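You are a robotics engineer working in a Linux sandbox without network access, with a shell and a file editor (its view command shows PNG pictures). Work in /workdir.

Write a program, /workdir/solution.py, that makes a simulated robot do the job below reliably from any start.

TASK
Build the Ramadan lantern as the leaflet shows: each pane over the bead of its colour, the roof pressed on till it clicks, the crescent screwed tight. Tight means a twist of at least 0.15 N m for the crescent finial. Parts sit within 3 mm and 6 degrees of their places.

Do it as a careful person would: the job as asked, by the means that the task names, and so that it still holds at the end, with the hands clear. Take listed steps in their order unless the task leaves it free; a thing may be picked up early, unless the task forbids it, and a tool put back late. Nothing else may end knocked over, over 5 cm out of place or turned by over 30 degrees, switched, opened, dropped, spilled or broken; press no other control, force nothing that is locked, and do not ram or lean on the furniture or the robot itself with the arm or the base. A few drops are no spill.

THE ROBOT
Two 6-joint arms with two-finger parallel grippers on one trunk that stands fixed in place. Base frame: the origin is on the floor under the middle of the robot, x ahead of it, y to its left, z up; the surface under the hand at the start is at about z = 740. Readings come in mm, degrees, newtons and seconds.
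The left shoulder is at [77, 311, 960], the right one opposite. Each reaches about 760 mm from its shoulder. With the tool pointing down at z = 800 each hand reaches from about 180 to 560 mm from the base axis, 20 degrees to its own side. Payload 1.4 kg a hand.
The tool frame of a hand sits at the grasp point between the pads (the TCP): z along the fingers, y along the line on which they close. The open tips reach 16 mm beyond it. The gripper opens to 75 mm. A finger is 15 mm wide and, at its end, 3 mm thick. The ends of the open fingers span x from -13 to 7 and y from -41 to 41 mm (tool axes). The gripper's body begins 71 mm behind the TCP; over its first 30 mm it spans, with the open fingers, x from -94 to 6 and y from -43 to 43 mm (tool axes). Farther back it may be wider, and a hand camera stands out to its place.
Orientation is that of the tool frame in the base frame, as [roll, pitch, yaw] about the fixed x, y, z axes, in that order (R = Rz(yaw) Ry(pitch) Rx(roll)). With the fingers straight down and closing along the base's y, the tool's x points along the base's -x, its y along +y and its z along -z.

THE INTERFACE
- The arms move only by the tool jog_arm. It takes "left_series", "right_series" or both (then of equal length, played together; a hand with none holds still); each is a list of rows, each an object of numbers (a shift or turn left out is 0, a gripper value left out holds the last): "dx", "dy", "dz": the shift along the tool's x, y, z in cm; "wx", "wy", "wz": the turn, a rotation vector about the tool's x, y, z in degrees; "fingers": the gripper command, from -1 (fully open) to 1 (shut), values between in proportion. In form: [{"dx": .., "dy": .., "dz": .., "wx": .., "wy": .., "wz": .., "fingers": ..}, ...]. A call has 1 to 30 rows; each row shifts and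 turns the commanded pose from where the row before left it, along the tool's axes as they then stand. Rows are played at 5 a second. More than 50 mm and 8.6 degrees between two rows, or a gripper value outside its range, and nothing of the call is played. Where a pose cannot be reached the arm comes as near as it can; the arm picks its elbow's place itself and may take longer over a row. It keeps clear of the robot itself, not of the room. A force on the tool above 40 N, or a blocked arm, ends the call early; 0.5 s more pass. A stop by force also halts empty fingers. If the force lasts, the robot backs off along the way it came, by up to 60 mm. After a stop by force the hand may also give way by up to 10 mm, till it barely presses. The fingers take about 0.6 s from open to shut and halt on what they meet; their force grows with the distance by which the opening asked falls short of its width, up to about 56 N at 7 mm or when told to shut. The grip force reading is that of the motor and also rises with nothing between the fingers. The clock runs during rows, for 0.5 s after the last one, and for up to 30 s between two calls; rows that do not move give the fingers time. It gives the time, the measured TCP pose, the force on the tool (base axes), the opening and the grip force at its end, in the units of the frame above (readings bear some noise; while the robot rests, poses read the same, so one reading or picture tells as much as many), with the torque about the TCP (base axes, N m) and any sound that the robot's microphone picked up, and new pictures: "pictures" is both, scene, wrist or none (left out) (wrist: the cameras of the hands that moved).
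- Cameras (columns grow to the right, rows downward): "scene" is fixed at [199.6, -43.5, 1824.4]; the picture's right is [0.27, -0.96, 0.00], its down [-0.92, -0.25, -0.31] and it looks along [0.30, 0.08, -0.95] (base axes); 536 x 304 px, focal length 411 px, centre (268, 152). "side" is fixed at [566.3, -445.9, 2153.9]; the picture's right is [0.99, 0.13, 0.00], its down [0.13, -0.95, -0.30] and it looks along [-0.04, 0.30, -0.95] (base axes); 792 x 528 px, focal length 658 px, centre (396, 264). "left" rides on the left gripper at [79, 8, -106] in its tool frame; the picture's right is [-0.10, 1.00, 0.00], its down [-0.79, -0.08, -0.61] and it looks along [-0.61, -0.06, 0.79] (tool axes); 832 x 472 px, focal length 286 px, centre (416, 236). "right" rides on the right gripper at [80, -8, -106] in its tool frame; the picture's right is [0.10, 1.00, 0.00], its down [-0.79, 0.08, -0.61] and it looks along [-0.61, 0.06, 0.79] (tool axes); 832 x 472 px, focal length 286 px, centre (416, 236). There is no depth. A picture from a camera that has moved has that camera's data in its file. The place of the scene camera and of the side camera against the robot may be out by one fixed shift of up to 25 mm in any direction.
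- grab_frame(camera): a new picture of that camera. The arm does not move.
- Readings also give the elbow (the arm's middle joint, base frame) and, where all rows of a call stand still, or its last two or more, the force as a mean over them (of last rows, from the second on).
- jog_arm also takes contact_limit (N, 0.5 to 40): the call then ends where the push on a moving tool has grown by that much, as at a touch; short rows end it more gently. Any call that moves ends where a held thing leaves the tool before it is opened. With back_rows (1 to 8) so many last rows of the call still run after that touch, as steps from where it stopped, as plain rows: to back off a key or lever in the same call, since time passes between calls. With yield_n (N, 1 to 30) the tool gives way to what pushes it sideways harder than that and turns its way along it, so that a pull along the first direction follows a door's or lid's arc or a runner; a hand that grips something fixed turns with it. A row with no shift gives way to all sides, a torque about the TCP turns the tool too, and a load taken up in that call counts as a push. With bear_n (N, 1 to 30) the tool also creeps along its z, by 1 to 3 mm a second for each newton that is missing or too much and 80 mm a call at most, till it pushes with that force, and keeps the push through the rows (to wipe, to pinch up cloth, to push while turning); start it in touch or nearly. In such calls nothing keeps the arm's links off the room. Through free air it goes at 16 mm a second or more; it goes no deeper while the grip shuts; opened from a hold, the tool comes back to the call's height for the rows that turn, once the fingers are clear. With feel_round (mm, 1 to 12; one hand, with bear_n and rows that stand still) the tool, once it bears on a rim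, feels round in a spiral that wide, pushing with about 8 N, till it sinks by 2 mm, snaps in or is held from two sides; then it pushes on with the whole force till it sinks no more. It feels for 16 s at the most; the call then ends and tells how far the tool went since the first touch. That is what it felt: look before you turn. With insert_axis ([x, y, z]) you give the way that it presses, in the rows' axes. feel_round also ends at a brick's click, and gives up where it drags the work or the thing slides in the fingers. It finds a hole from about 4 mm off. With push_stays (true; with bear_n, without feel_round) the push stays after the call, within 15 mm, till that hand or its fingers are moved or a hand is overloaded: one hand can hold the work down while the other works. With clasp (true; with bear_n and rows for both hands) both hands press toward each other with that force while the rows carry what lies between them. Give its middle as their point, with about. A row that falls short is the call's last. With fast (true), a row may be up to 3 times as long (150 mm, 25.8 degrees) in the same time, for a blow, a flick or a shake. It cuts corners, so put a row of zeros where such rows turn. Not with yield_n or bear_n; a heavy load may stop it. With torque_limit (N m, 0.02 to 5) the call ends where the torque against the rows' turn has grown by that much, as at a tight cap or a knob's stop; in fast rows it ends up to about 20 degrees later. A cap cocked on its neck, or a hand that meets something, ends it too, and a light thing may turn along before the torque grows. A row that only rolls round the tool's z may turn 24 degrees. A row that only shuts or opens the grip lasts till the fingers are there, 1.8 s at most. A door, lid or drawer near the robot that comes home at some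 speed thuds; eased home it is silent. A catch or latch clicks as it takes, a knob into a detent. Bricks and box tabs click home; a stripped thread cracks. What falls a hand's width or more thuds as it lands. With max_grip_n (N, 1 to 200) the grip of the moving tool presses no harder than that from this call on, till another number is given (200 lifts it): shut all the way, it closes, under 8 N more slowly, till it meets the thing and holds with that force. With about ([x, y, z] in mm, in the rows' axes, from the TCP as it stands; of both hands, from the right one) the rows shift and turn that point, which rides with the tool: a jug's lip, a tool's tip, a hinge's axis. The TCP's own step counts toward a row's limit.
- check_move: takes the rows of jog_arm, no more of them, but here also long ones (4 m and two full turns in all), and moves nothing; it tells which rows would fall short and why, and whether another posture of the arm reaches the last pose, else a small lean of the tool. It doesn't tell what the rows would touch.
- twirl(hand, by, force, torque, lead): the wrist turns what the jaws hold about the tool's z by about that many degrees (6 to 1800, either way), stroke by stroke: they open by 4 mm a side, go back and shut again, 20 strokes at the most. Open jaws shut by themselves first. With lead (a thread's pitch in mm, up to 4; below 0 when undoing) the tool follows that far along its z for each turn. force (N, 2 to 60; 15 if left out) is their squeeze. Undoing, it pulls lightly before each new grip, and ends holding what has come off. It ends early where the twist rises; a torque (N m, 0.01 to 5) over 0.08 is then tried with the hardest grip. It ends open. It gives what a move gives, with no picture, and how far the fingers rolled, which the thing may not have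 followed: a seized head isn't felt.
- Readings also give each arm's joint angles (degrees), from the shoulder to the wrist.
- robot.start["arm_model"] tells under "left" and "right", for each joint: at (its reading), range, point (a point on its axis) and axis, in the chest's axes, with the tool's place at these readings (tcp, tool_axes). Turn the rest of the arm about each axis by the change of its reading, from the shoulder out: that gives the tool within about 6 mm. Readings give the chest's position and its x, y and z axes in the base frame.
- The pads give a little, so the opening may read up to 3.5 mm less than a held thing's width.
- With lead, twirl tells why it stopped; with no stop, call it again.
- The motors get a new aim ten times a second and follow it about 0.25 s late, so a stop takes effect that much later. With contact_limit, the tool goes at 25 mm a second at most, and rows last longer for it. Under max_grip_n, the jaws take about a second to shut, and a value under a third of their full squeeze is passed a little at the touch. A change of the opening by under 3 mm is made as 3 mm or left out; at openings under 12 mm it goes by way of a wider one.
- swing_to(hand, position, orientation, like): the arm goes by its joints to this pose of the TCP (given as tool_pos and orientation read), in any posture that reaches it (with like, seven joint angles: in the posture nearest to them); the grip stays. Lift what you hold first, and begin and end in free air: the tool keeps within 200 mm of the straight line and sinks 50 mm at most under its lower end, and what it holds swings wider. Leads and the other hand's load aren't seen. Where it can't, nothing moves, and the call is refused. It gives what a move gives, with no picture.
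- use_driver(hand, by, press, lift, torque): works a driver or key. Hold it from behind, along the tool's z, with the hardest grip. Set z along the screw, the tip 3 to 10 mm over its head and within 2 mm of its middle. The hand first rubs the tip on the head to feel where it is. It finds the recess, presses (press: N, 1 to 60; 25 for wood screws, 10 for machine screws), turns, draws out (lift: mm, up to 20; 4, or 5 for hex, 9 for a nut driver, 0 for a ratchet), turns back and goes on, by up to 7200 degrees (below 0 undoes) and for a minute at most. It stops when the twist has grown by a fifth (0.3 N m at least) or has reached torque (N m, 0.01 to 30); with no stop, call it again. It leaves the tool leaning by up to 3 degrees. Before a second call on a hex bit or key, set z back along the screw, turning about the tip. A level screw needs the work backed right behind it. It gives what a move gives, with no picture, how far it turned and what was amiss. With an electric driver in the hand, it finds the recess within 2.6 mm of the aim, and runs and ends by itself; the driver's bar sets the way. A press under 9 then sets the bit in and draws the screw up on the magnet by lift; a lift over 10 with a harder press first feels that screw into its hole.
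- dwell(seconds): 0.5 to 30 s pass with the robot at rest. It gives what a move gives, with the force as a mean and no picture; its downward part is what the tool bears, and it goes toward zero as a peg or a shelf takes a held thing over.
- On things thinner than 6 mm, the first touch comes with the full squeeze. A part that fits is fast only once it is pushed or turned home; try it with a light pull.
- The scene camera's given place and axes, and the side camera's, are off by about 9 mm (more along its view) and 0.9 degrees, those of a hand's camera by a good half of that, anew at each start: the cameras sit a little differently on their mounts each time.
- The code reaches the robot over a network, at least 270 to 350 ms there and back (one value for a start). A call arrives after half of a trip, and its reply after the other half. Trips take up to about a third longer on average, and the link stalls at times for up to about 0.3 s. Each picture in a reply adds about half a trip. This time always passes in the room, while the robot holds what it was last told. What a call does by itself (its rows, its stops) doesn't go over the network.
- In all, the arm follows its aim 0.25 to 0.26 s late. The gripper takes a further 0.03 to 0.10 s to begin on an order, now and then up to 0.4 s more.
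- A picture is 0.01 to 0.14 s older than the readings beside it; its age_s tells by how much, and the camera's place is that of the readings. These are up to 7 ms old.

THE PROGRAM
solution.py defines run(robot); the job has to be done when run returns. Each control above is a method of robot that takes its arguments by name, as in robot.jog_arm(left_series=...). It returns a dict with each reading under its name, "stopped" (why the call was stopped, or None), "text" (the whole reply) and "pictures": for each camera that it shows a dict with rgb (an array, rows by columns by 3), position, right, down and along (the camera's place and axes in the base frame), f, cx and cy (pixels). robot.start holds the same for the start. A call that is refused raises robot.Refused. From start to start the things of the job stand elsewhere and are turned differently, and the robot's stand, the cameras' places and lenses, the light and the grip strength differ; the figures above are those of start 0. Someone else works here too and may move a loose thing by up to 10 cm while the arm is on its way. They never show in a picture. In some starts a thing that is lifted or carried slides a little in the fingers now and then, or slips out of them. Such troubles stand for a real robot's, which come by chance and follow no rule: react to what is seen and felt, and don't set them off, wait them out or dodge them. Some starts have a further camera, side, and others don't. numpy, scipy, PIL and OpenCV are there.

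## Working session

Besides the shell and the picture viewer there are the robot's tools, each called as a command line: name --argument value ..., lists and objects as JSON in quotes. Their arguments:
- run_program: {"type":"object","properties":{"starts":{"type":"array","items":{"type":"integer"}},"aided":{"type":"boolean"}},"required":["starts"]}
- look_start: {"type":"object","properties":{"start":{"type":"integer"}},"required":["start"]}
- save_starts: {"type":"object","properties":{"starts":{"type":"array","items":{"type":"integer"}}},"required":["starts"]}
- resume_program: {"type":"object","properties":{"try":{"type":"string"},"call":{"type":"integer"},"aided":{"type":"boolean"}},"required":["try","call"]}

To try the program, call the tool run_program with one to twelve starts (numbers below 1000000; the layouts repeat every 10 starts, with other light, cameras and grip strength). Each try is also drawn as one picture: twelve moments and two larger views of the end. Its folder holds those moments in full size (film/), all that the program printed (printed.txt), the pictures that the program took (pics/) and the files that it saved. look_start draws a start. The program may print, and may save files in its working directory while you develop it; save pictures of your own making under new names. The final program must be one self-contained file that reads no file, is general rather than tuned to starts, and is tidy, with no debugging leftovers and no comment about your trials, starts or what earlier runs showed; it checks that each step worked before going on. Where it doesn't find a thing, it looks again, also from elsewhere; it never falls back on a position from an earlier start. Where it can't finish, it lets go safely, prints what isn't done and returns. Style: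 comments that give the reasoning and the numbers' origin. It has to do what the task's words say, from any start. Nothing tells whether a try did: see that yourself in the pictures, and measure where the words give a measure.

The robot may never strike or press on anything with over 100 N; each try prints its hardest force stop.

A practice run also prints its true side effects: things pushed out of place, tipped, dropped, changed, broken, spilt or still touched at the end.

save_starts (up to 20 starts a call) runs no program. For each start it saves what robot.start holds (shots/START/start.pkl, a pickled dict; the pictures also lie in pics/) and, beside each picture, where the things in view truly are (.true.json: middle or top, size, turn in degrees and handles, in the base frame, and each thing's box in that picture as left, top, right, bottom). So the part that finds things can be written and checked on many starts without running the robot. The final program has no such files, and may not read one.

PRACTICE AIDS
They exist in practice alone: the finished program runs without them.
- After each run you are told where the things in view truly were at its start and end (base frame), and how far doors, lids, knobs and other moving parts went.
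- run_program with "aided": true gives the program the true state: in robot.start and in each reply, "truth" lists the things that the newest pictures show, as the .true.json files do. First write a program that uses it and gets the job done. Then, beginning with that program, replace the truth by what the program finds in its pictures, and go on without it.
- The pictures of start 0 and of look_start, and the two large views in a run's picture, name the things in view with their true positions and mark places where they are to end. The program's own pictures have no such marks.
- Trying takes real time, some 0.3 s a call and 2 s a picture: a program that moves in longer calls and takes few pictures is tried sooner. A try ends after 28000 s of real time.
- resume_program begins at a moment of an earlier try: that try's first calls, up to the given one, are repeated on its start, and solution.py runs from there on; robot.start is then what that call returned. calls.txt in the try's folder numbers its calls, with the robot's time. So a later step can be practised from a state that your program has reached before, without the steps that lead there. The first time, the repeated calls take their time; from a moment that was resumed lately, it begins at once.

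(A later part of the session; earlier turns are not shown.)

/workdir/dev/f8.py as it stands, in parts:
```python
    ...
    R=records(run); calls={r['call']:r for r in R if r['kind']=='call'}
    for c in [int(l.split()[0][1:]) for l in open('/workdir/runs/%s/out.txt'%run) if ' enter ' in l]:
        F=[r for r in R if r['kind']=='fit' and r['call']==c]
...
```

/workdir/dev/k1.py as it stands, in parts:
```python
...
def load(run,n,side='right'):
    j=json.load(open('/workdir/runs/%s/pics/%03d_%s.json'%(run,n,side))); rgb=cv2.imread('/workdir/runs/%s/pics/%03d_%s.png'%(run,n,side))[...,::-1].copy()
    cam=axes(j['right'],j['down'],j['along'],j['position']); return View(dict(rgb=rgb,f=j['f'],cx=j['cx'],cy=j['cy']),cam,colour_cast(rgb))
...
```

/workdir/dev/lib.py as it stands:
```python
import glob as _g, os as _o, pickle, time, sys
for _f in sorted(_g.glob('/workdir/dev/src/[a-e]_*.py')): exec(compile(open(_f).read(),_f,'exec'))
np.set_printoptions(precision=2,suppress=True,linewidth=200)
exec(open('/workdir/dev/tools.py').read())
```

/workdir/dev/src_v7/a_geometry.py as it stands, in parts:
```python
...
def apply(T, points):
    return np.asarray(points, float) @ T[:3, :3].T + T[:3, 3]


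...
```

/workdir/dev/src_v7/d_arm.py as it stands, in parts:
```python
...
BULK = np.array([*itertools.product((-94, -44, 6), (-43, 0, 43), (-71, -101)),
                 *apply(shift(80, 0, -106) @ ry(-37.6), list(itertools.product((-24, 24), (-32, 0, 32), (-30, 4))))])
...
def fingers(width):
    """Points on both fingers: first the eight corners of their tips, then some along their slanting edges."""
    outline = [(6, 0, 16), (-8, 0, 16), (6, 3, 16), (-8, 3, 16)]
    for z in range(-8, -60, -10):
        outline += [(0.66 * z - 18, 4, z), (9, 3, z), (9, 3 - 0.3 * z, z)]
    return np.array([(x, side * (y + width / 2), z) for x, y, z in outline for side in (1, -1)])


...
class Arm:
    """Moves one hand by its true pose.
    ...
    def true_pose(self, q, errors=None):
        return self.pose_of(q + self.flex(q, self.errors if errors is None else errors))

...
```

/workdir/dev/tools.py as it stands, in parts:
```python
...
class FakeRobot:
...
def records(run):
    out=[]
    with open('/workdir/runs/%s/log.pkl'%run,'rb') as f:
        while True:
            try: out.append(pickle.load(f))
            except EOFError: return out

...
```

run_program --starts '[153,3000,3001,3002,3003,3004,3007,4005,4006,4008]' --aided true

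```text
start 153: the program ran to its end; ended at 1024 s after 459 calls; force stops 0; side effects: none; picture: runs/036_start153/film.png
truly, at the start (base frame, mm): lantern frame middle [564.0, -31.0, 804.0], turned -11.0 degrees; tall wax candle middle [406.0, 275.0, 795.0], turned -80.0 degrees; red pane middle [470.0, 286.0, 803.0], turned -80.0 degrees; green pane middle [457.0, 361.0, 803.0], turned -80.0 degrees; blue pane middle [483.0, 212.0, 803.0], turned -80.0 degrees; red pane middle [529.0, 374.0, 803.0], turned -80.0 degrees; green pane middle [555.0, 224.0, 803.0], turned -80.0 degrees; blue pane middle [542.0, 299.0, 803.0], turned -80.0 degrees; copper dome middle [515.0, -321.0, 773.0], turned -173.0 degrees; lantern roof middle [401.0, -477.0, 803.0], turned -64.0 degrees; crescent finial middle [378.0, -323.0, 753.0], turned 56.0 degrees; pane board middle [475.0, 287.0, 756.0], turned -80.0 degrees; roof board middle [485.0, -346.0, 746.0], turned -84.0 degrees
truly, at the end (base frame, mm): lantern frame middle [317.0, 31.0, 804.0], turned -18.0 degrees; tall wax candle middle [317.0, 31.0, 807.0], turned -143.0 degrees; red pane middle [301.0, -19.0, 815.0], turned 162.0 degrees; green pane middle [282.0, 69.0, 815.0], turned -138.0 degrees; blue pane middle [267.0, 20.0, 815.0], turned -78.0 degrees; red pane middle [334.0, 80.0, 815.0], turned 162.0 degrees; green pane middle [351.0, -8.0, 815.0], turned -139.0 degrees; blue pane middle [369.0, 41.0, 815.0], turned -78.0 degrees; copper dome middle [318.0, 30.0, 937.0], turned -115.0 degrees; lantern roof middle [317.0, 31.0, 916.0], turned 42.0 degrees; crescent finial middle [317.0, 31.0, 985.0], turned 116.0 degrees; pane board middle [475.0, 287.0, 756.0], turned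 -80.0 degrees; roof board middle [485.0, -346.0, 746.0], turned -84.0 degrees
#449 STOP stopped in row 18 (left hand): the torque grew by the amount asked; the commanded pose is now the measured one
The lantern is built.

start 3000: the program ran to its end; ended at 2462 s after 1213 calls; force stops 0; side effects: none; picture: runs/036_start3000/film.png
truly, at the start (base frame, mm): lantern frame middle [550.0, 26.0, 804.0], turned -114.0 degrees; tall wax candle middle [460.0, 317.0, 795.0], turned -82.0 degrees; red pane middle [524.0, 326.0, 803.0], turned -82.0 degrees; green pane middle [513.0, 402.0, 803.0], turned -82.0 degrees; blue pane middle [535.0, 251.0, 803.0], turned -82.0 degrees; red pane middle [585.0, 412.0, 803.0], turned -82.0 degrees; green pane middle [607.0, 262.0, 803.0], turned -82.0 degrees; blue pane middle [596.0, 337.0, 803.0], turned -82.0 degrees; copper dome middle [562.0, -397.0, 773.0], turned 117.0 degrees; lantern roof middle [512.0, -251.0, 808.0], turned -111.0 degrees; crescent finial middle [427.0, -448.0, 749.0], turned 22.0 degrees; roof board middle [493.0, -281.0, 746.0], turned -77.0 degrees; pane board middle [529.0, 327.0, 756.0], turned -82.0 degrees
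truly, at the end (base frame, mm): lantern frame middle [317.0, 26.0, 804.0], turned -136.0 degrees; tall wax candle middle [317.0, 26.0, 807.0], turned -143.0 degrees; red pane middle [354.0, -11.0, 815.0], turned -135.0 degrees; green pane middle [333.0, 189.0, 742.0], turned -119.0 degrees; blue pane middle [303.0, -24.0, 815.0], turned 164.0 degrees; red pane middle [281.0, 63.0, 815.0], turned -136.0 degrees; green pane middle [267.0, 13.0, 815.0], turned -76.0 degrees; blue pane middle [332.0, 76.0, 815.0], turned 165.0 degrees; copper dome middle [317.0, 25.0, 937.0], turned -169.0 degrees; lantern roof middle [317.0, 26.0, 916.0], turned -76.0 degrees; crescent finial middle [317.0, 26.0, 991.0], turned 179.0 degrees; roof board middle [494.0, -279.0, 746.0], turned -76.0 degrees; pane board middle [521.0, 331.0, 756.0], turned -88.0 degrees
blue pane: stopped in row 4 (left hand): the held thing left the tool; the commanded pose is now the measured one; trying again
#863 STOP stopped in row 2 (left hand): the held thing left the tool; the commanded pose is now the measured one
blue pane: stopped in row 2 (left hand): the held thing left the tool; the commanded pose is now the measured one; trying again
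blue pane: it lies out of reach; trying again
blue pane: it would not go in; trying again
The lantern is built.

start 3001: the program ran to its end; ended at 1427 s after 675 calls; force stops 0; side effects: none; picture: runs/036_start3001/film.png
truly, at the start (base frame, mm): lantern frame middle [557.0, 27.0, 804.0], turned 81.0 degrees; tall wax candle middle [405.0, 374.0, 795.0], turned -91.0 degrees; red pane middle [470.0, 373.0, 803.0], turned -91.0 degrees; green pane middle [471.0, 449.0, 803.0], turned -91.0 degrees; blue pane middle [469.0, 297.0, 803.0], turned -91.0 degrees; red pane middle [544.0, 448.0, 803.0], turned -91.0 degrees; green pane middle [542.0, 296.0, 803.0], turned -91.0 degrees; blue pane middle [543.0, 372.0, 803.0], turned -91.0 degrees; copper dome middle [504.0, -382.0, 768.0], turned 42.0 degrees; lantern roof middle [492.0, -185.0, 808.0], turned -87.0 degrees; crescent finial middle [432.0, -379.0, 756.0], turned 9.0 degrees; pane board middle [475.0, 373.0, 756.0], turned -91.0 degrees; roof board middle [495.0, -237.0, 746.0], turned -87.0 degrees
truly, at the end (base frame, mm): lantern frame middle [294.0, 1.0, 804.0], turned 94.0 degrees; tall wax candle middle [295.0, 1.0, 807.0], turned 140.0 degrees; red pane middle [347.0, 260.0, 742.0], turned 4.0 degrees; green pane middle [271.0, -46.0, 815.0], turned 154.0 degrees; blue pane middle [459.0, 302.0, 820.0], turned -92.0 degrees; red pane middle [346.0, 5.0, 815.0], turned -86.0 degrees; green pane middle [318.0, 47.0, 815.0], turned 154.0 degrees; blue pane middle [265.0, 44.0, 815.0], turned -146.0 degrees; copper dome middle [294.0, 1.0, 937.0], turned 126.0 degrees; lantern roof middle [294.0, 1.0, 916.0], turned -25.0 degrees; crescent finial middle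 [294.0, 1.0, 991.0], turned -180.0 degrees; pane board middle [475.0, 373.0, 756.0], turned -90.0 degrees; roof board middle [499.0, -235.0, 746.0], turned -85.0 degrees
red pane: the fingers missed it; trying again
green pane: dropped on purpose; trying again
blue pane: dropped on purpose; trying again
#559 STOP stopped in row 6 (right hand): the held thing left the tool; the commanded pose is now the measured one
roof: stopped in row 6 (right hand): the held thing left the tool; the commanded pose is now the measured one; trying again
The lantern is built.

start 3002: the program ran to its end; ended at 2423 s after 1213 calls; force stops 0; side effects: ln roof is still touched; picture: runs/036_start3002/film.png
truly, at the start (base frame, mm): lantern frame middle [526.0, -15.0, 804.0], turned 114.0 degrees; tall wax candle middle [459.0, 324.0, 795.0], turned -84.0 degrees; red pane middle [524.0, 330.0, 803.0], turned -84.0 degrees; green pane middle [516.0, 406.0, 803.0], turned -84.0 degrees; blue pane middle [531.0, 255.0, 803.0], turned -84.0 degrees; red pane middle [588.0, 413.0, 803.0], turned -84.0 degrees; green pane middle [604.0, 262.0, 803.0], turned -84.0 degrees; blue pane middle [596.0, 338.0, 803.0], turned -84.0 degrees; copper dome middle [436.0, -422.0, 768.0], turned -24.0 degrees; lantern roof middle [486.0, -247.0, 808.0], turned 139.0 degrees; crescent finial middle [510.0, -383.0, 761.0], turned -16.0 degrees; roof board middle [535.0, -300.0, 746.0], turned -90.0 degrees; pane board middle [529.0, 331.0, 756.0], turned -84.0 degrees
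truly, at the end (base frame, mm): lantern frame middle [321.0, 2.0, 804.0], turned 100.0 degrees; tall wax candle middle [319.0, 1.0, 808.0], turned -122.0 degrees; red pane middle [337.0, 2.0, 814.0], turned 114.0 degrees; green pane middle [304.0, -47.0, 815.0], turned -20.0 degrees; blue pane middle [355.0, -38.0, 815.0], turned -141.0 degrees; red pane middle [270.0, -8.0, 815.0], turned -80.0 degrees; green pane middle [339.0, 50.0, 815.0], turned 160.0 degrees; blue pane middle [288.0, 42.0, 815.0], turned -140.0 degrees; copper dome middle [436.0, -422.0, 768.0], turned -24.0 degrees; lantern roof middle [176.0, -125.0, 762.0], turned 70.0 degrees; crescent finial middle [510.0, -383.0, 761.0], turned -16.0 degrees; pane board middle [528.0, 331.0, 756.0], turned -84.0 degrees; roof board middle [535.0, -300.0, 746.0], turned -90.0 degrees
roof: the arm fell short; trying again
#1141 TEXT right hand out of reach, approached as far as the arm can: row 3 (row 3: the arm would meet the robot's body; short by 18.0 mm and 5.0 degrees)
roof: the arm fell short; trying again
#1162 TEXT right hand out of reach, approached as far as the arm can: row 2 (row 2: the arm would meet the robot's body; short by 8.0 mm and 2.0 degrees)
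roof: the arm fell short; trying again
Stopped at the roof: it was not found. Not done: roof, dome, crescent, screwing.

start 3003: the program ran to its end; ended at 2031 s after 933 calls; force stops 0; side effects: none; picture: runs/036_start3003/film.png
truly, at the start (base frame, mm): lantern frame middle [564.0, -31.0, 804.0], turned -11.0 degrees; tall wax candle middle [406.0, 275.0, 795.0], turned -80.0 degrees; red pane middle [470.0, 286.0, 803.0], turned -80.0 degrees; green pane middle [457.0, 361.0, 803.0], turned -80.0 degrees; blue pane middle [483.0, 212.0, 803.0], turned -80.0 degrees; red pane middle [529.0, 374.0, 803.0], turned -80.0 degrees; green pane middle [555.0, 224.0, 803.0], turned -80.0 degrees; blue pane middle [542.0, 299.0, 803.0], turned -80.0 degrees; copper dome middle [515.0, -321.0, 773.0], turned -173.0 degrees; lantern roof middle [401.0, -477.0, 803.0], turned -64.0 degrees; crescent finial middle [378.0, -323.0, 753.0], turned 56.0 degrees; pane board middle [475.0, 287.0, 756.0], turned -80.0 degrees; roof board middle [485.0, -346.0, 746.0], turned -84.0 degrees
truly, at the end (base frame, mm): lantern frame middle [319.0, 31.0, 804.0], turned -18.0 degrees; tall wax candle middle [320.0, 31.0, 807.0], turned -113.0 degrees; red pane middle [304.0, -19.0, 815.0], turned -18.0 degrees; green pane middle [467.0, 439.0, 742.0], turned 93.0 degrees; blue pane middle [329.0, 232.0, 749.0], turned -62.0 degrees; red pane middle [335.0, 80.0, 815.0], turned 162.0 degrees; green pane middle [545.0, 227.0, 803.0], turned -87.0 degrees; blue pane middle [371.0, 42.0, 815.0], turned -78.0 degrees; copper dome middle [320.0, 30.0, 937.0], turned -103.0 degrees; lantern roof middle [319.0, 31.0, 916.0], turned 42.0 degrees;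 crescent finial middle [319.0, 31.0, 991.0], turned 141.0 degrees; pane board middle [473.0, 298.0, 756.0], turned -87.0 degrees; roof board middle [485.0, -346.0, 746.0], turned -84.0 degrees
blue pane: stopped in row 6 (left hand): the held thing left the tool; the commanded pose is now the measured one; trying again
#708 STOP stopped in row 6 (left hand): the held thing left the tool; the commanded pose is now the measured one
blue pane: stopped in row 6 (left hand): the held thing left the tool; the commanded pose is now the measured one; trying again
blue pane: the fingers missed it; trying again
blue pane: the fingers missed it; trying again
The lantern is built.

start 3004: the program ran to its end; ended at 2717 s after 1206 calls; force stops 0; side effects: none; picture: runs/036_start3004/film.png
truly, at the start (base frame, mm): lantern frame middle [516.0, -16.0, 804.0], turned 88.0 degrees; tall wax candle middle [412.0, 324.0, 795.0], turned -85.0 degrees; red pane middle [477.0, 330.0, 803.0], turned -85.0 degrees; green pane middle [470.0, 406.0, 803.0], turned -85.0 degrees; blue pane middle [483.0, 254.0, 803.0], turned -85.0 degrees; red pane middle [543.0, 412.0, 803.0], turned -85.0 degrees; green pane middle [556.0, 261.0, 803.0], turned -85.0 degrees; blue pane middle [549.0, 336.0, 803.0], turned -85.0 degrees; copper dome middle [518.0, -421.0, 773.0], turned -132.0 degrees; lantern roof middle [396.0, -270.0, 808.0], turned -59.0 degrees; crescent finial middle [384.0, -438.0, 749.0], turned -109.0 degrees; pane board middle [482.0, 331.0, 756.0], turned -85.0 degrees; roof board middle [485.0, -300.0, 746.0], turned -90.0 degrees
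truly, at the end (base frame, mm): lantern frame middle [318.0, 13.0, 804.0], turned 100.0 degrees; tall wax candle middle [318.0, 14.0, 807.0], turned -135.0 degrees; red pane middle [360.0, 16.0, 815.0], turned -92.0 degrees; green pane middle [456.0, 522.0, 742.0], turned -161.0 degrees; blue pane middle [422.0, 122.0, 766.0], turned 7.0 degrees; red pane middle [266.0, 5.0, 815.0], turned -80.0 degrees; green pane middle [300.0, -35.0, 815.0], turned 159.0 degrees; blue pane middle [285.0, 54.0, 815.0], turned -141.0 degrees; copper dome middle [318.0, 13.0, 937.0], turned -78.0 degrees; lantern roof middle [318.0, 13.0, 916.0], turned -21.0 degrees; crescent finial middle [318.0, 13.0, 991.0], turned 165.0 degrees; roof board middle [485.0, -300.0, 746.0], turned -90.0 degrees; pane board middle [498.0, 334.0, 756.0], turned -87.0 degrees
blue pane: it is no longer where it was; trying again
blue pane: it is no longer where it was; trying again
blue pane: it lies out of reach; trying again
blue pane: it is no longer where it was; trying again
blue pane: it is no longer where it was; trying again
The lantern is built.

start 3007: the program ran to its end; ended at 2454 s after 946 calls; force stops 0; side effects: none; picture: runs/036_start3007/film.png
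truly, at the start (base frame, mm): lantern frame middle [420.0, -155.0, 804.0], turned 116.0 degrees; tall wax candle middle [412.0, 203.0, 795.0], turned -86.0 degrees; red pane middle [477.0, 208.0, 803.0], turned -86.0 degrees; green pane middle [472.0, 284.0, 803.0], turned -86.0 degrees; blue pane middle [483.0, 132.0, 803.0], turned -86.0 degrees; red pane middle [545.0, 289.0, 803.0], turned -86.0 degrees; green pane middle [555.0, 137.0, 803.0], turned -86.0 degrees; blue pane middle [550.0, 213.0, 803.0], turned -86.0 degrees; copper dome middle [504.0, -575.0, 773.0], turned 171.0 degrees; lantern roof middle [505.0, -422.0, 808.0], turned -101.0 degrees; crescent finial middle [410.0, -515.0, 761.0], turned -166.0 degrees; pane board middle [482.0, 208.0, 756.0], turned -86.0 degrees; roof board middle [496.0, -473.0, 746.0], turned -101.0 degrees
truly, at the end (base frame, mm): lantern frame middle [301.0, -1.0, 804.0], turned 100.0 degrees; tall wax candle middle [301.0, -1.0, 807.0], turned -106.0 degrees; red pane middle [352.0, 8.0, 815.0], turned -80.0 degrees; green pane middle [371.0, 213.0, 749.0], turned -6.0 degrees; blue pane middle [267.0, 39.0, 815.0], turned -140.0 degrees; red pane middle [250.0, -10.0, 815.0], turned -80.0 degrees; green pane middle [282.0, -50.0, 815.0], turned 160.0 degrees; blue pane middle [273.0, 228.0, 742.0], turned -171.0 degrees; copper dome middle [301.0, -2.0, 937.0], turned -121.0 degrees; lantern roof middle [301.0, -1.0, 916.0], turned -21.0 degrees; crescent finial middle [301.0, -1.0, 991.0], turned -157.0 degrees; roof board middle [496.0, -473.0, 746.0], turned -101.0 degrees; pane board middle [498.0, 203.0, 756.0], turned -83.0 degrees
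#755 STOP stopped in row 4 (left hand): the held thing left the tool; the commanded pose is now the measured one
blue pane: stopped in row 4 (left hand): the held thing left the tool; the commanded pose is now the measured one; trying again
blue pane: the fingers missed it; trying again
blue pane: the fingers missed it; trying again
blue pane: the fingers missed it; trying again
The lantern is built.

start 4005: the program ran to its end; ended at 1619 s after 608 calls; force stops 0; side effects: none; picture: runs/036_start4005/film.png
truly, at the start (base frame, mm): lantern frame middle [521.0, -134.0, 804.0], turned -140.0 degrees; tall wax candle middle [452.0, 175.0, 795.0], turned -91.0 degrees; red pane middle [517.0, 174.0, 803.0], turned -91.0 degrees; green pane middle [518.0, 250.0, 803.0], turned -91.0 degrees; blue pane middle [516.0, 98.0, 803.0], turned -91.0 degrees; red pane middle [591.0, 249.0, 803.0], turned -91.0 degrees; green pane middle [589.0, 97.0, 803.0], turned -91.0 degrees; blue pane middle [590.0, 173.0, 803.0], turned -91.0 degrees; copper dome middle [596.0, -596.0, 768.0], turned 47.0 degrees; lantern roof middle [465.0, -392.0, 808.0], turned 127.0 degrees; crescent finial middle [426.0, -553.0, 749.0], turned -10.0 degrees; roof board middle [535.0, -450.0, 746.0], turned -90.0 degrees; pane board middle [522.0, 174.0, 756.0], turned -91.0 degrees
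truly, at the end (base frame, mm): lantern frame middle [317.0, 14.0, 804.0], turned -142.0 degrees; tall wax candle middle [317.0, 14.0, 807.0], turned 174.0 degrees; red pane middle [285.0, 55.0, 815.0], turned -142.0 degrees; green pane middle [266.0, 7.0, 815.0], turned -82.0 degrees; blue pane middle [297.0, -34.0, 815.0], turned 158.0 degrees; red pane middle [349.0, -27.0, 815.0], turned -142.0 degrees; green pane middle [368.0, 21.0, 815.0], turned -82.0 degrees; blue pane middle [336.0, 63.0, 815.0], turned 158.0 degrees; copper dome middle [611.0, -659.0, 763.0], turned 143.0 degrees; lantern roof middle [317.0, 14.0, 916.0], turned -142.0 degrees; crescent finial middle [426.0, -553.0, 749.0], turned -10.0 degrees; roof board middle [535.0, -450.0, 746.0], turned -90.0 degrees; pane board middle [522.0, 174.0, 756.0], turned -91.0 degrees
dome: it lies out of reach; trying again
dome: it lies out of reach; trying again
dome: it lies out of reach; trying again
dome: it lies out of reach; trying again
dome: it lies out of reach; trying again
Stopped at the dome: it could not be put in its place. Not done: dome, crescent, screwing.

start 4006: the program ran to its end; ended at 1092 s after 542 calls; force stops 0; side effects: none; picture: runs/036_start4006/film.png
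truly, at the start (base frame, mm): lantern frame middle [557.0, 13.0, 804.0], turned -72.0 degrees; tall wax candle middle [408.0, 305.0, 795.0], turned -94.0 degrees; red pane middle [473.0, 300.0, 803.0], turned -94.0 degrees; green pane middle [479.0, 376.0, 803.0], turned -94.0 degrees; blue pane middle [467.0, 224.0, 803.0], turned -94.0 degrees; red pane middle [552.0, 370.0, 803.0], turned -94.0 degrees; green pane middle [540.0, 218.0, 803.0], turned -94.0 degrees; blue pane middle [546.0, 294.0, 803.0], turned -94.0 degrees; copper dome middle [530.0, -418.0, 773.0], turned -118.0 degrees; lantern roof middle [393.0, -300.0, 807.0], turned -121.0 degrees; crescent finial middle [415.0, -485.0, 753.0], turned -129.0 degrees; pane board middle [478.0, 299.0, 756.0], turned -94.0 degrees; roof board middle [489.0, -359.0, 746.0], turned -97.0 degrees
truly, at the end (base frame, mm): lantern frame middle [316.0, 25.0, 804.0], turned -77.0 degrees; tall wax candle middle [316.0, 25.0, 807.0], turned -66.0 degrees; red pane middle [266.0, 14.0, 815.0], turned -77.0 degrees; green pane middle [301.0, -25.0, 815.0], turned 163.0 degrees; blue pane middle [281.0, 63.0, 815.0], turned -138.0 degrees; red pane middle [367.0, 37.0, 815.0], turned -76.0 degrees; green pane middle [331.0, 75.0, 815.0], turned 163.0 degrees; blue pane middle [351.0, -14.0, 815.0], turned -137.0 degrees; copper dome middle [316.0, 24.0, 937.0], turned -49.0 degrees; lantern roof middle [316.0, 25.0, 916.0], turned -78.0 degrees; crescent finial middle [316.0, 25.0, 991.0], turned -151.0 degrees; pane board middle [478.0, 299.0, 756.0], turned -94.0 degrees; roof board middle [491.0, -346.0, 746.0], turned -98.0 degrees
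roof: dropped on purpose; trying again
dome: dropped on purpose; trying again
finial: the fingers missed it; trying again
finial: the fingers missed it; trying again
finial: dropped on purpose; trying again
The lantern is built.

start 4008: the program ran to its end; ended at 1562 s after 571 calls; force stops 0; side effects: none; picture: runs/036_start4008/film.png
truly, at the start (base frame, mm): lantern frame middle [464.0, -145.0, 804.0], turned 147.0 degrees; tall wax candle middle [406.0, 188.0, 795.0], turned -85.0 degrees; red pane middle [471.0, 194.0, 803.0], turned -85.0 degrees; green pane middle [464.0, 269.0, 803.0], turned -85.0 degrees; blue pane middle [478.0, 118.0, 803.0], turned -85.0 degrees; red pane middle [537.0, 276.0, 803.0], turned -85.0 degrees; green pane middle [550.0, 124.0, 803.0], turned -85.0 degrees; blue pane middle [544.0, 200.0, 803.0], turned -85.0 degrees; copper dome middle [549.0, -572.0, 773.0], turned 25.0 degrees; lantern roof middle [436.0, -395.0, 808.0], turned 145.0 degrees; crescent finial middle [576.0, -412.0, 753.0], turned -105.0 degrees; pane board middle [476.0, 194.0, 756.0], turned -85.0 degrees; roof board middle [482.0, -452.0, 746.0], turned -95.0 degrees
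truly, at the end (base frame, mm): lantern frame middle [301.0, 5.0, 804.0], turned 156.0 degrees; tall wax candle middle [301.0, 5.0, 807.0], turned -122.0 degrees; red pane middle [280.0, -43.0, 815.0], turned 156.0 degrees; green pane middle [270.0, 47.0, 815.0], turned -144.0 degrees; blue pane middle [249.0, -1.0, 815.0], turned -84.0 degrees; red pane middle [321.0, 52.0, 815.0], turned 156.0 degrees; green pane middle [332.0, -37.0, 815.0], turned -144.0 degrees; blue pane middle [352.0, 11.0, 815.0], turned -84.0 degrees; copper dome middle [397.0, -46.0, 763.0], turned 115.0 degrees; lantern roof middle [301.0, 5.0, 916.0], turned -144.0 degrees; crescent finial middle [576.0, -412.0, 753.0], turned -105.0 degrees; roof board middle [482.0, -452.0, 746.0], turned -95.0 degrees; pane board middle [476.0, 194.0, 756.0], turned -85.0 degrees
dome: it is no longer where it was; trying again
dome: it is no longer where it was; trying again
dome: it lies out of reach; trying again
dome: it lies out of reach; trying again
dome: it lies out of reach; trying again
Stopped at the dome: it could not be put in its place. Not done: dome, crescent, screwing.
```

```bash
cd /workdir/dev; cat > sum.py <<'EOF'
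# sum.py run...: the course of each drop
import sys,re
from lib import *
for run in sys.argv[1:]:
    R=[r for r in records(run) if r['kind']=='call']; print('==',run); out=[]
    def tr(n,name):
        for r in R:
            if r['call']>n and r['rep'].get('truth'):
                ts=[t for t in r['rep']['truth'] if name in t['name'] and 'board' not in t['name'] and (t['tilt']>8 or 'pane' not in name)]
                if ts: return ' '.join('(%d %d %d y%d t%d)'%(*t['centre'],t['yaw'],t['tilt']) for t in ts)
    for l in open('/workdir/runs/%s/out.txt'%run):
        m=re.match(r'#(\d+) (.*)',l); 
        if m: n=int(m[1]); w=m[2].split()
        if not m: out.append(re.sub(r'^[a-z ]+: |; trying again|; the commanded.*','',l.strip()).replace('stopped in ','').replace('the held thing left the tool','LEFT').replace(' (left hand):','').replace('it is no longer where it was','gone?').replace('it lies out of reach','reach').replace('the fingers missed it','missed')+'@%d'%n)
        elif w[0]=='=====': out.append('\n  '+' '.join(w[1:]))
        elif w[0]=='DROP': out.append('DROP'+str(tr(n,w[1] if w[2]!='pane' else w[1]+' pane')))
        elif w[0]=='aside' and '|' in l: out.append('aside@%d'%n)
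        elif w[0]=='LOST': out.append('LOST')
    for l in ' '.join(out).split('\n'):
        if '@' in l: print(l.replace('dropped on purpose','')[:520])
EOF
python sum.py 036_start300{0,1,2,3,4,7} 036_start400{5,6,8}
```

```text
== 036_start3000
  red pane DROP(490 319 773 y-81 t93) @79 
  red pane aside@129 missed@162 missed@179 missed@195 missed@210 aside@238 missed@268 it would not go in@417 row 7 LEFT@441 LOST 
  green pane DROP(444 392 777 y-80 t75) @502 
  green pane the arm fell short@568 the arm fell short@578 the arm fell short@587 the arm fell short@596 the arm fell short@604 the arm fell short@613 the arm fell short@622 the arm fell short@631 the arm fell short@640 the arm fell short@649 LOST aside@655 
  blue pane DROP(504 143 743 y-3 t89) @685 something is in the way of the fingers@714 missed@744 something is in the way of the fingers@769 missed@794 row 4 LEFT@811 row 4 LEFT@830 row 2 LEFT@863 reach@884 it would not go in@1015 LOST aside@1018 
  finial The lantern is built.@1211
== 036_start3001
  red pane DROP(347 260 744 y4 t90) @79 something is in the way of the fingers@105 something is in the way of the fingers@132 something is in the way of the fingers@155 something is in the way of the fingers@178 something is in the way of the fingers@201 something is in the way of the fingers@223 something is in the way of the fingers@246 something is in the way of the fingers@269 something is in the way of the fingers@292 LOST 
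  red pane missed@304 
  green pane DROPNone @361 
  blue pane DROP(459 305 821 y-93 t17) @459 
  roof row 6 (right hand): LEFT@559 
  finial The lantern is built.@674
== 036_start3002
  red pane DROP(496 270 794 y-85 t38) @73 it is not in its place@107 
  green pane DROP(454 208 760 y-84 t70) @196 missed@211 it stuck on its way down@243 it stuck on its way down@262 row 2 LEFT@277 it would not go in@415 it would not go in@532 it would not go in@647 it would not go in@773 it would not go in@891 LOST aside@894 
  blue pane DROP(343 129 742 y-87 t90) @952 
  roof it is not in its place@1077 the arm fell short@1120 the arm fell short@1141 the arm fell short@1162 LOST Stopped at the roof: it was not found. Not done: roof, dome, crescent, screwing.@1211
== 036_start3003
  red pane DROP(344 218 748 y38 t93) @84 it stuck on its way down@143 
  green pane DROP(464 430 749 y91 t93) @233 something is in the way of the fingers@252 something is in the way of the fingers@269 something is in the way of the fingers@287 something is in the way of the fingers@302 something is in the way of the fingers@319 something is in the way of the fingers@334 something is in the way of the fingers@351 something is in the way of the fingers@361 something is in the way of the fingers@379 LOST 
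  green pane something is in the way of the fingers@397 something is in the way of the fingers@412 something is in the way of the fingers@429 something is in the way of the fingers@439 something is in the way of the fingers@457 something is in the way of the fingers@471 something is in the way of the fingers@486 something is in the way of the fingers@503 something is in the way of the fingers@521 missed@537 LOST 
  blue pane DROP(443 124 752 y-85 t82) @554 missed@580 reach@596 reach@613 reach@630 aside@663 row 6 LEFT@688 row 6 LEFT@708 missed@739 missed@768 LOST 
  finial The lantern is built.@932
== 036_start3004
  red pane DROP(394 150 771 y-85 t54) @74 row 6 LEFT@92 
  green pane DROP(447 517 749 y-180 t83) @190 missed@208 
  green pane something is in the way of the fingers@260 something is in the way of the fingers@287 row 13 the arm was blocked (forearm on something outside)@291 something is in the way of the fingers@328 row 24 the arm was blocked@336 missed@363 row 25 the arm was blocked@368 row 11 the arm was blocked (forearm on something outside)@371 row 23 the arm was blocked@378 row 11 the arm was blocked (forearm on something outside)@381 LOST 
  blue pane DROP(422 122 766 y7 t90) @400 it would not go in@461 it would not go in@505 it would not go in@549 it would not go in@593 it would not go in@637 it would not go in@681 
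  blue pane reach@761 reach@823 missed@889 missed@937 the arm fell short@944 gone?@970 gone?@979 reach@1022 gone?@1031 gone?@1042 LOST 
  finial aside@1148 The lantern is built.@1205
== 036_start3007
  red pane DROP(513 212 806 y-86 t47) @111 
  green pane DROP(386 220 781 y-21 t87) @226 
  green pane missed@306 gone?@317 gone?@322 gone?@352 reach@388 reach@409 reach@449 reach@487 reach@526 reach@565 LOST 
  blue pane DROP(469 10 742 y-18 t90) @583 
  blue pane row 4 LEFT@628 missed@655 aside@676 row 3 LEFT@702 row 6 LEFT@720 missed@737 row 4 LEFT@755 missed@773 missed@789 missed@805 LOST 
  finial The lantern is built.@945
== 036_start4005
  candle DROP(345 120 750 y-97 t90) @38 missed@56 aside@73 row 21 LEFT@74 
  roof DROP(447 -391 808 y127 t0) @323 
  dome DROP(621 -680 763 y26 t125) @393 reach@404 aside@427 reach@462 reach@484 reach@509 reach@537 reach@557 reach@576 reach@605 LOST Stopped at the dome: it could not be put in its place. Not done: dome, crescent, screwing.@606
== 036_start4006
  candle DROP(374 138 750 y-174 t90) @45 aside@66 
  roof DROP(380 -301 805 y-120 t8) @328 
  dome DROP(529 -417 778 y-118 t0) @385 
  finial missed@447 missed@473 DROP(384 -494 749 y-104 t106) @491 The lantern is built.@541
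== 036_start4008
  candle DROP(407 188 795 y-83 t0) @35 
  roof DROP(427 -392 808 y146 t0) @288 
  dome DROP(437 -102 770 y96 t76) @349 reach@383 reach@411 gone?@417 reach@443 gone?@450 gone?@460 reach@491 reach@524 reach@568 LOST Stopped at the dome: it could not be put in its place. Not done: dome, crescent, screwing.@569
```

```bash
cd /workdir/dev; cat > lg.sh <<'EOF'
#!/bin/bash
# lg.sh run from to [grep -v pattern]
awk -v a=$2 -v b=$3 '/^#/{n=substr($1,2)+0} n>=a && n<=b' /workdir/runs/$1/out.txt | grep -v "${4:-zzzz}" | cut -c1-150
EOF
chmod +x lg.sh; ./lg.sh 036_start3001 79 105 neigh; cat > trc.py <<'EOF'
# trc.py run from to: true-ish tool pose, width, force for each call
from lib import *
run,a,b=sys.argv[1],int(sys.argv[2]),int(sys.argv[3]); R=records(run); P={r['call']:r for r in R if r['kind']=='play'}
arms={s:Arm(FakeRobot(pickle.load(open('../shots/200/start.pkl','rb'))),s) for s in ('left','right')}
for r in R:
    if r['kind']=='call' and a<=r['call']<=b and r['call'] in P:
        p=P[r['call']]; s=p['side']; T=arms[s].true_pose(p['q'],p['errors']); w=r['rep'][s+'_width']
        print(r['call'],T[:3,3].round(1),'tips',round(apply(T,fingers(w))[:,2].min(),1),'bulk',round(apply(T,BULK)[:,2].min()),'w',w,'F',r['rep'][s+'_ft_force'],'lag',(p['command']-p['q']).round(1))
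EOF
python trc.py 036_start3001 86 104
```

```text
#79 TEXT heard: thud
red pane: dropped on purpose; trying again
#82 spot red pane 0.97 101 [339.1 319.7 741.3 | yaw 5.1 tilt 89.3]
#83 spot red pane 0.99 128 [352.4 219.0 739.3 | yaw -173.7 tilt 88.3]
#83 plan 51.13 110.0 [ -31.69   48.76    7.33    3.89   24.   -103.59]
#84 spot red pane 0.97 99 [352.5 216.5 742.9 | yaw -174.1 tilt 88.7]
#84 plan 49.99 110.0 [ 3.72 -4.98  1.05 -7.11  0.45 -2.05]
#85 spot red pane 0.91 96 [351.5 216.1 741.4 | yaw -174.7 tilt 89.6]
#85 plan 49.33 110.0 [-0.65  1.55  0.05  7.5   0.92  3.28]
#86 spot red pane 0.98 98 [352.5 217.3 741.1 | yaw -174.4 tilt 89.5]
#86 plan 50.19 110.0 [-0.95 -1.68 -0.38  0.03  0.16 -0.11]
#105 short 11.71 True
red pane: something is in the way of the fingers; trying again
86 [341.5 317.2 778.2] tips 759.5 bulk 813 w 68.2 F [1.8, 0.7, -1.0] lag [ 0.2 -0.6  0.  -0.2 -0.6  0.4]
87 [345.8 320.  773.5] tips 755.1 bulk 809 w 68.2 F [-1.2, -1.4, 0.7] lag [ 0.1  0.6 -0.4 -0.3 -0.5 -0.1]
88 [345.  317.7 771.1] tips 752.5 bulk 806 w 68.2 F [-0.2, -0.4, 1.1] lag [-0.2  0.1  0.2  0.1 -0.3  0. ]
89 [343.3 318.3 770.8] tips 752.2 bulk 805 w 68.2 F [0.4, 0.2, -0.8] lag [ 0.  -0.5  0.1  0.3 -0.3 -0.2]
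90 [346.1 319.2 769.7] tips 751.0 bulk 804 w 68.2 F [-0.8, -1.3, 1.0] lag [ 0.1  0.5 -0.4  0.1 -0.3  0.1]
91 [346.5 319.2 769.4] tips 750.4 bulk 803 w 68.2 F [-2.2, -1.0, 1.4] lag [ 0.2  0.6  0.2 -0.6 -0.3  0.1]
92 [347.  318.4 769.3] tips 750.3 bulk 802 w 68.2 F [-2.7, -1.5, 2.6] lag [ 0.2  1.   0.3 -0.6 -0.   0.1]
93 [347.  317.8 769.2] tips 750.3 bulk 802 w 68.2 F [-1.8, 0.0, 5.2] lag [ 0.1  1.3  0.2 -0.5  0.4  0. ]
94 [348.1 318.4 769. ] tips 750.4 bulk 802 w 59.4 F [-0.1, -0.2, 2.5] lag [-0.   1.2  0.2 -0.2  0.6  0. ]
95 [348.  319.4 768.9] tips 750.3 bulk 801 w 59.4 F [-0.7, -0.7, 3.7] lag [ 0.   0.9  0.3 -0.2  0.6 -0.1]
96 [348.  319.4 768.9] tips 750.3 bulk 801 w 59.4 F [-1.1, -1.1, 3.2] lag [ 0.   1.2  0.3 -0.2  0.6 -0.1]
97 [348.1 319.1 768.9] tips 750.2 bulk 801 w 59.4 F [-0.7, 0.1, 4.3] lag [ 0.1  1.3  0.5 -0.5  0.6 -0.1]
98 [348.1 319.1 769. ] tips 750.3 bulk 801 w 59.4 F [-0.9, -1.0, 3.1] lag [ 0.1  1.3  0.5 -0.5  0.6 -0.1]
99 [348.1 317.9 768.7] tips 750.0 bulk 801 w 59.4 F [-0.9, 0.5, 4.4] lag [-0.1  1.   0.4 -0.3  0.6 -0.1]
100 [348.1 318.5 768.9] tips 750.2 bulk 801 w 59.4 F [0.4, -0.7, 3.3] lag [ 0.1  1.2  0.4 -0.4  0.6 -0.2]
101 [348.1 318.3 768.8] tips 750.1 bulk 801 w 59.4 F [-1.4, 0.1, 6.3] lag [ 0.1  1.4  0.5 -0.5  0.7 -0.1]
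102 [348.1 318.3 768.8] tips 750.1 bulk 801 w 59.4 F [-0.6, -0.5, 5.7] lag [ 0.1  1.3  0.5 -0.5  0.8 -0.2]
103 [350.6 320.6 769.2] tips 750.4 bulk 801 w 59.4 F [-2.5, -2.0, 3.4] lag [-0.   0.6 -0.2 -1.3  0.7 -0.4]
104 [351.2 319.9 769.2] tips 750.4 bulk 801 w 59.4 F [-2.0, 0.2, 3.5] lag [-0.2  1.  -0.  -1.4  0.7 -0.4]
```

```bash
cd /workdir/dev; ./lg.sh 036_start3007 600 806 "neigh\|lantern\|held 0\|errors" | awk '!/spot|plan/{if(p!="")print p; if(q!="")print q; p=q=""; print} /spot/{p=$0} /plan/{q=$0}' | cut -c1-110 | head -48; python trc.py 036_start3007 618 628
```

```text
#600 turn 13.36 0
#601 follow 0.85 438 [297.8 -2.1 740.9 | yaw -20.3 tilt 0.1]
#601 enter 20.83 [  0.02   2.78 124.83  -0.08  -0.14   0.33]
#602 follow 0.86 417 [298.4 -2.0 740.0 | yaw -20.2 tilt 0.0]
#602 enter 5.46 [ -0.15   0.46 109.46   0.04  -0.05  -0.35]
#606 sunk -0.55 [ 0.31  0.06 -9.55]
#607 follow 0.85 390 [299.0 -0.9 740.1 | yaw -20.1 tilt 0.0]
#607 enter -9.55 [-1.   -0.15 94.45  2.41  0.07 -0.24]
#609 down -0.14 [-0.38 -0.38 -0.14  0.71 -0.15  0.28]
#612 inspect 0.83 41 (1.0, array([-0.01,  0.41,  1.06, -0.42,  0.02, -0.66]))
#612 took 160.68 13.5 1726.9
#612 STATE 6
#612 ===== blue pane
#617 spot blue pane 0.86 128 [479.1 58.3 737.1 | yaw -18.4 tilt 88.7]
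#617 plan 49.97 110.0 [ 1.37 -0.18  0.57  0.47 -1.35  0.15]
#625 short 3.19 True
#627 grip 51.0 [ 1.18  4.47 18.05]
#628 STOP stopped in row 4 (left hand): the held thing left the tool; the commanded pose is now the measured o
blue pane: stopped in row 4 (left hand): the held thing left the tool; the commanded pose is now the measured 
#636 spot blue pane 0.85 118 [473.5 57.1 737.6 | yaw -16.7 tilt 89.1]
#636 plan 50.44 115.0 [1.27 1.87 0.53 0.18 4.45 0.56]
#653 short 10.49 True
#655 grip 17.8 [-2.97  6.54 24.02]
blue pane: the fingers missed it; trying again
#663 spot blue pane 0.84 94 [473.9 56.5 740.4 | yaw -16.3 tilt 88.5]
#663 plan -25.9 80.0 [-1.77 -1.1   0.32  2.38  1.06  0.22]
#672 short 1.06 True
#674 grip 51.1 [ 0.23  1.22 13.35]
#675 turn -33.88 0
#676 aside 53.39 [254.5 185.8 741.7 | yaw 150.0 tilt 90.0]
#691 spot blue pane 0.79 126 [301.7 270.8 739.2 | yaw -30.5 tilt 88.7]
#691 plan 50.31 115.0 [-0.84 -1.05 -0.38  0.8   4.6   0.69]
#699 short 2.4 True
#701 grip 51.0 [-1.06 -0.08 18.28]
#702 STOP stopped in row 3 (left hand): the held thing left the tool; the commanded pose is now the measured o
blue pane: stopped in row 3 (left hand): the held thing left the tool; the commanded pose is now the measured 
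#709 spot blue pane 0.79 128 [302.2 267.6 739.3 | yaw -31.9 tilt 88.6]
#709 plan 50.8 115.0 [-1.38 -1.94 -0.65  0.02  3.88  0.45]
#717 short 2.93 True
#719 grip 50.9 [-1.12 -0.75 18.18]
#720 STOP stopped in row 6 (left hand): the held thing left the tool; the commanded pose is now the measured o
blue pane: stopped in row 6 (left hand): the held thing left the tool; the commanded pose is now the measured 
#727 spot blue pane 0.79 126 [304.0 270.9 739.0 | yaw -30.7 tilt 88.6]
#727 plan 50.82 115.0 [-0.1  -0.49 -0.06 -0.02  4.21  0.22]
#735 short 2.69 True
#737 grip 39.8 [-0.85  0.18 18.44]
blue pane: the fingers missed it; trying again
#743 spot blue pane 0.8 128 [303.7 265.7 739.0 | yaw -30.7 tilt 88.8]
618 [478.3  59.2 766.7] tips 748.2 bulk 798 w 67.9 F [1.5, -0.8, -1.5] lag [-0.3 -0.4 -0.4 -0.   0.3 -0.1]
619 [480.1  58.4 765.5] tips 747.3 bulk 797 w 67.9 F [-2.4, 0.4, 0.6] lag [-0.3  1.7 -1.3  0.6  0.1 -0.1]
620 [479.6  58.5 763.1] tips 744.7 bulk 795 w 67.9 F [2.0, 0.2, -0.1] lag [-0.3  1.3 -0.6  0.2  0.1 -0.1]
621 [478.8  58.6 760.6] tips 741.9 bulk 792 w 67.9 F [-1.9, 0.0, 0.8] lag [-0.2  1.5 -1.   0.2  0.1 -0.1]
622 [478.8  59.2 757.3] tips 738.5 bulk 788 w 67.8 F [-6.6, 2.3, 1.9] lag [-0.3  1.4 -1.1  0.3  0.2 -0.2]
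623 [479.6  57.9 757.4] tips 738.4 bulk 788 w 67.8 F [-6.7, 1.1, 2.1] lag [-0.2  1.5 -0.3 -0.5  0.2 -0.2]
624 [484.5  58.3 757.5] tips 739.0 bulk 789 w 67.9 F [-1.8, 0.3, 1.2] lag [-0.   1.5 -0.2 -0.2  0.2 -0.2]
625 [484.2  58.4 756.7] tips 738.1 bulk 788 w 67.8 F [-2.3, 0.2, 3.5] lag [-0.   1.6  0.3 -0.3  0.2 -0.2]
626 [484.4  59.6 755. ] tips 736.5 bulk 788 w 67.7 F [-0.9, -0.5, 6.8] lag [ 0.   2.3  0.5  0.   2.6 -0.5]
627 [481.1  60.3 755. ] tips 736.2 bulk 787 w 51.0 F [1.0, -0.3, 5.1] lag [ 0.1  2.4  0.4 -0.8  2.5 -0.2]
```

```bash
cd /workdir/dev; ls; wc -l src/*; cat build.sh; cat strip.py
```

```text
Troof.pkl
Ts.pkl
Ts2.pkl
a1.py
a2.py
a3.py
a4.py
a5.py
base.py
build.sh
cal1.py
clean_v7.py
crop.py
e1.py
ed.py
ex1.py
ex2.py
ex3.py
ex4.py
ex5.py
f1.py
f10.py
f11.py
f12.py
f13.py
f2.py
f3.py
f4.py
f5.py
f6.py
f7.py
f8.py
f9.py
fin.pkl
finger.pkl
g1.py
g2.py
g3.py
g4.py
g5.py
geo2.py
geo_dome.py
geo_fin.py
geo_finger.py
geo_finger2.py
geo_frame.py
geo_roof.py
h1.py
h10.py
h11.py
h2.py
h3.py
h4.py
h5.py
h6.py
h7.py
h8.py
h9.py
held.pkl
i1.py
i2.py
i3.py
i4.py
i5.py
i6.py
i7.py
i8.py
i9.py
j1.py
j2.py
k1.py
k2.py
k3.py
kin.py
lg.sh
lib.py
mc.sh
mock.py
mont.py
ov.py
p1.py
p2.py
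p3.py
src
src_v1
src_v2
src_v3
src_v4
src_v5
src_v6
src_v7
strip.py
sum.py
t1.py
tools.py
trc.py
vis0.py
x_collect.py
x_d1.py
x_drop.py
x_five.py
x_four.py
x_full.py
x_one.py
x_res.py
x_six.py
x_st.py
x_step.py
x_survey.py
x_three.py
x_two.py
  114 src/a_geometry.py
  259 src/b_shapes.py
  228 src/c_vision.py
  324 src/d_arm.py
  947 src/e_job.py
 1872 total
#!/bin/bash
# build.sh [script] : library + dev tools + script -> solution.py ; no argument: the clean program
cd /workdir/dev
if [ -z "$1" ]; then cat src/[a-e]_*.py > ../solution.py
else (cat src/[a-e]_*.py; echo; echo "import pickle,time,os,sys; np.set_printoptions(precision=2,suppress=True,linewidth=200)"; cat tools.py "$@") > ../solution.py; fi
python -m py_compile ../solution.py && wc -l ../solution.py
# strip.py: src -> ../solution.py without the log() statements
import ast,glob
src=''.join(open(f).read() for f in sorted(glob.glob('/workdir/dev/src/[a-e]_*.py')))
drop=set()
for n in ast.walk(ast.parse(src)):
    if isinstance(n,ast.Expr) and isinstance(n.value,ast.Call) and getattr(n.value.func,'id','')=='log': drop|=set(range(n.lineno,n.end_lineno+1))
out=''.join(l for i,l in enumerate(src.splitlines(True),1) if i not in drop)
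assert 'show(' not in out and ' log(' not in out
open('/workdir/solution.py','w').write(out); compile(out,'s','exec'); print(len(out.splitlines()),'lines; longest',max(map(len,out.splitlines())))
```

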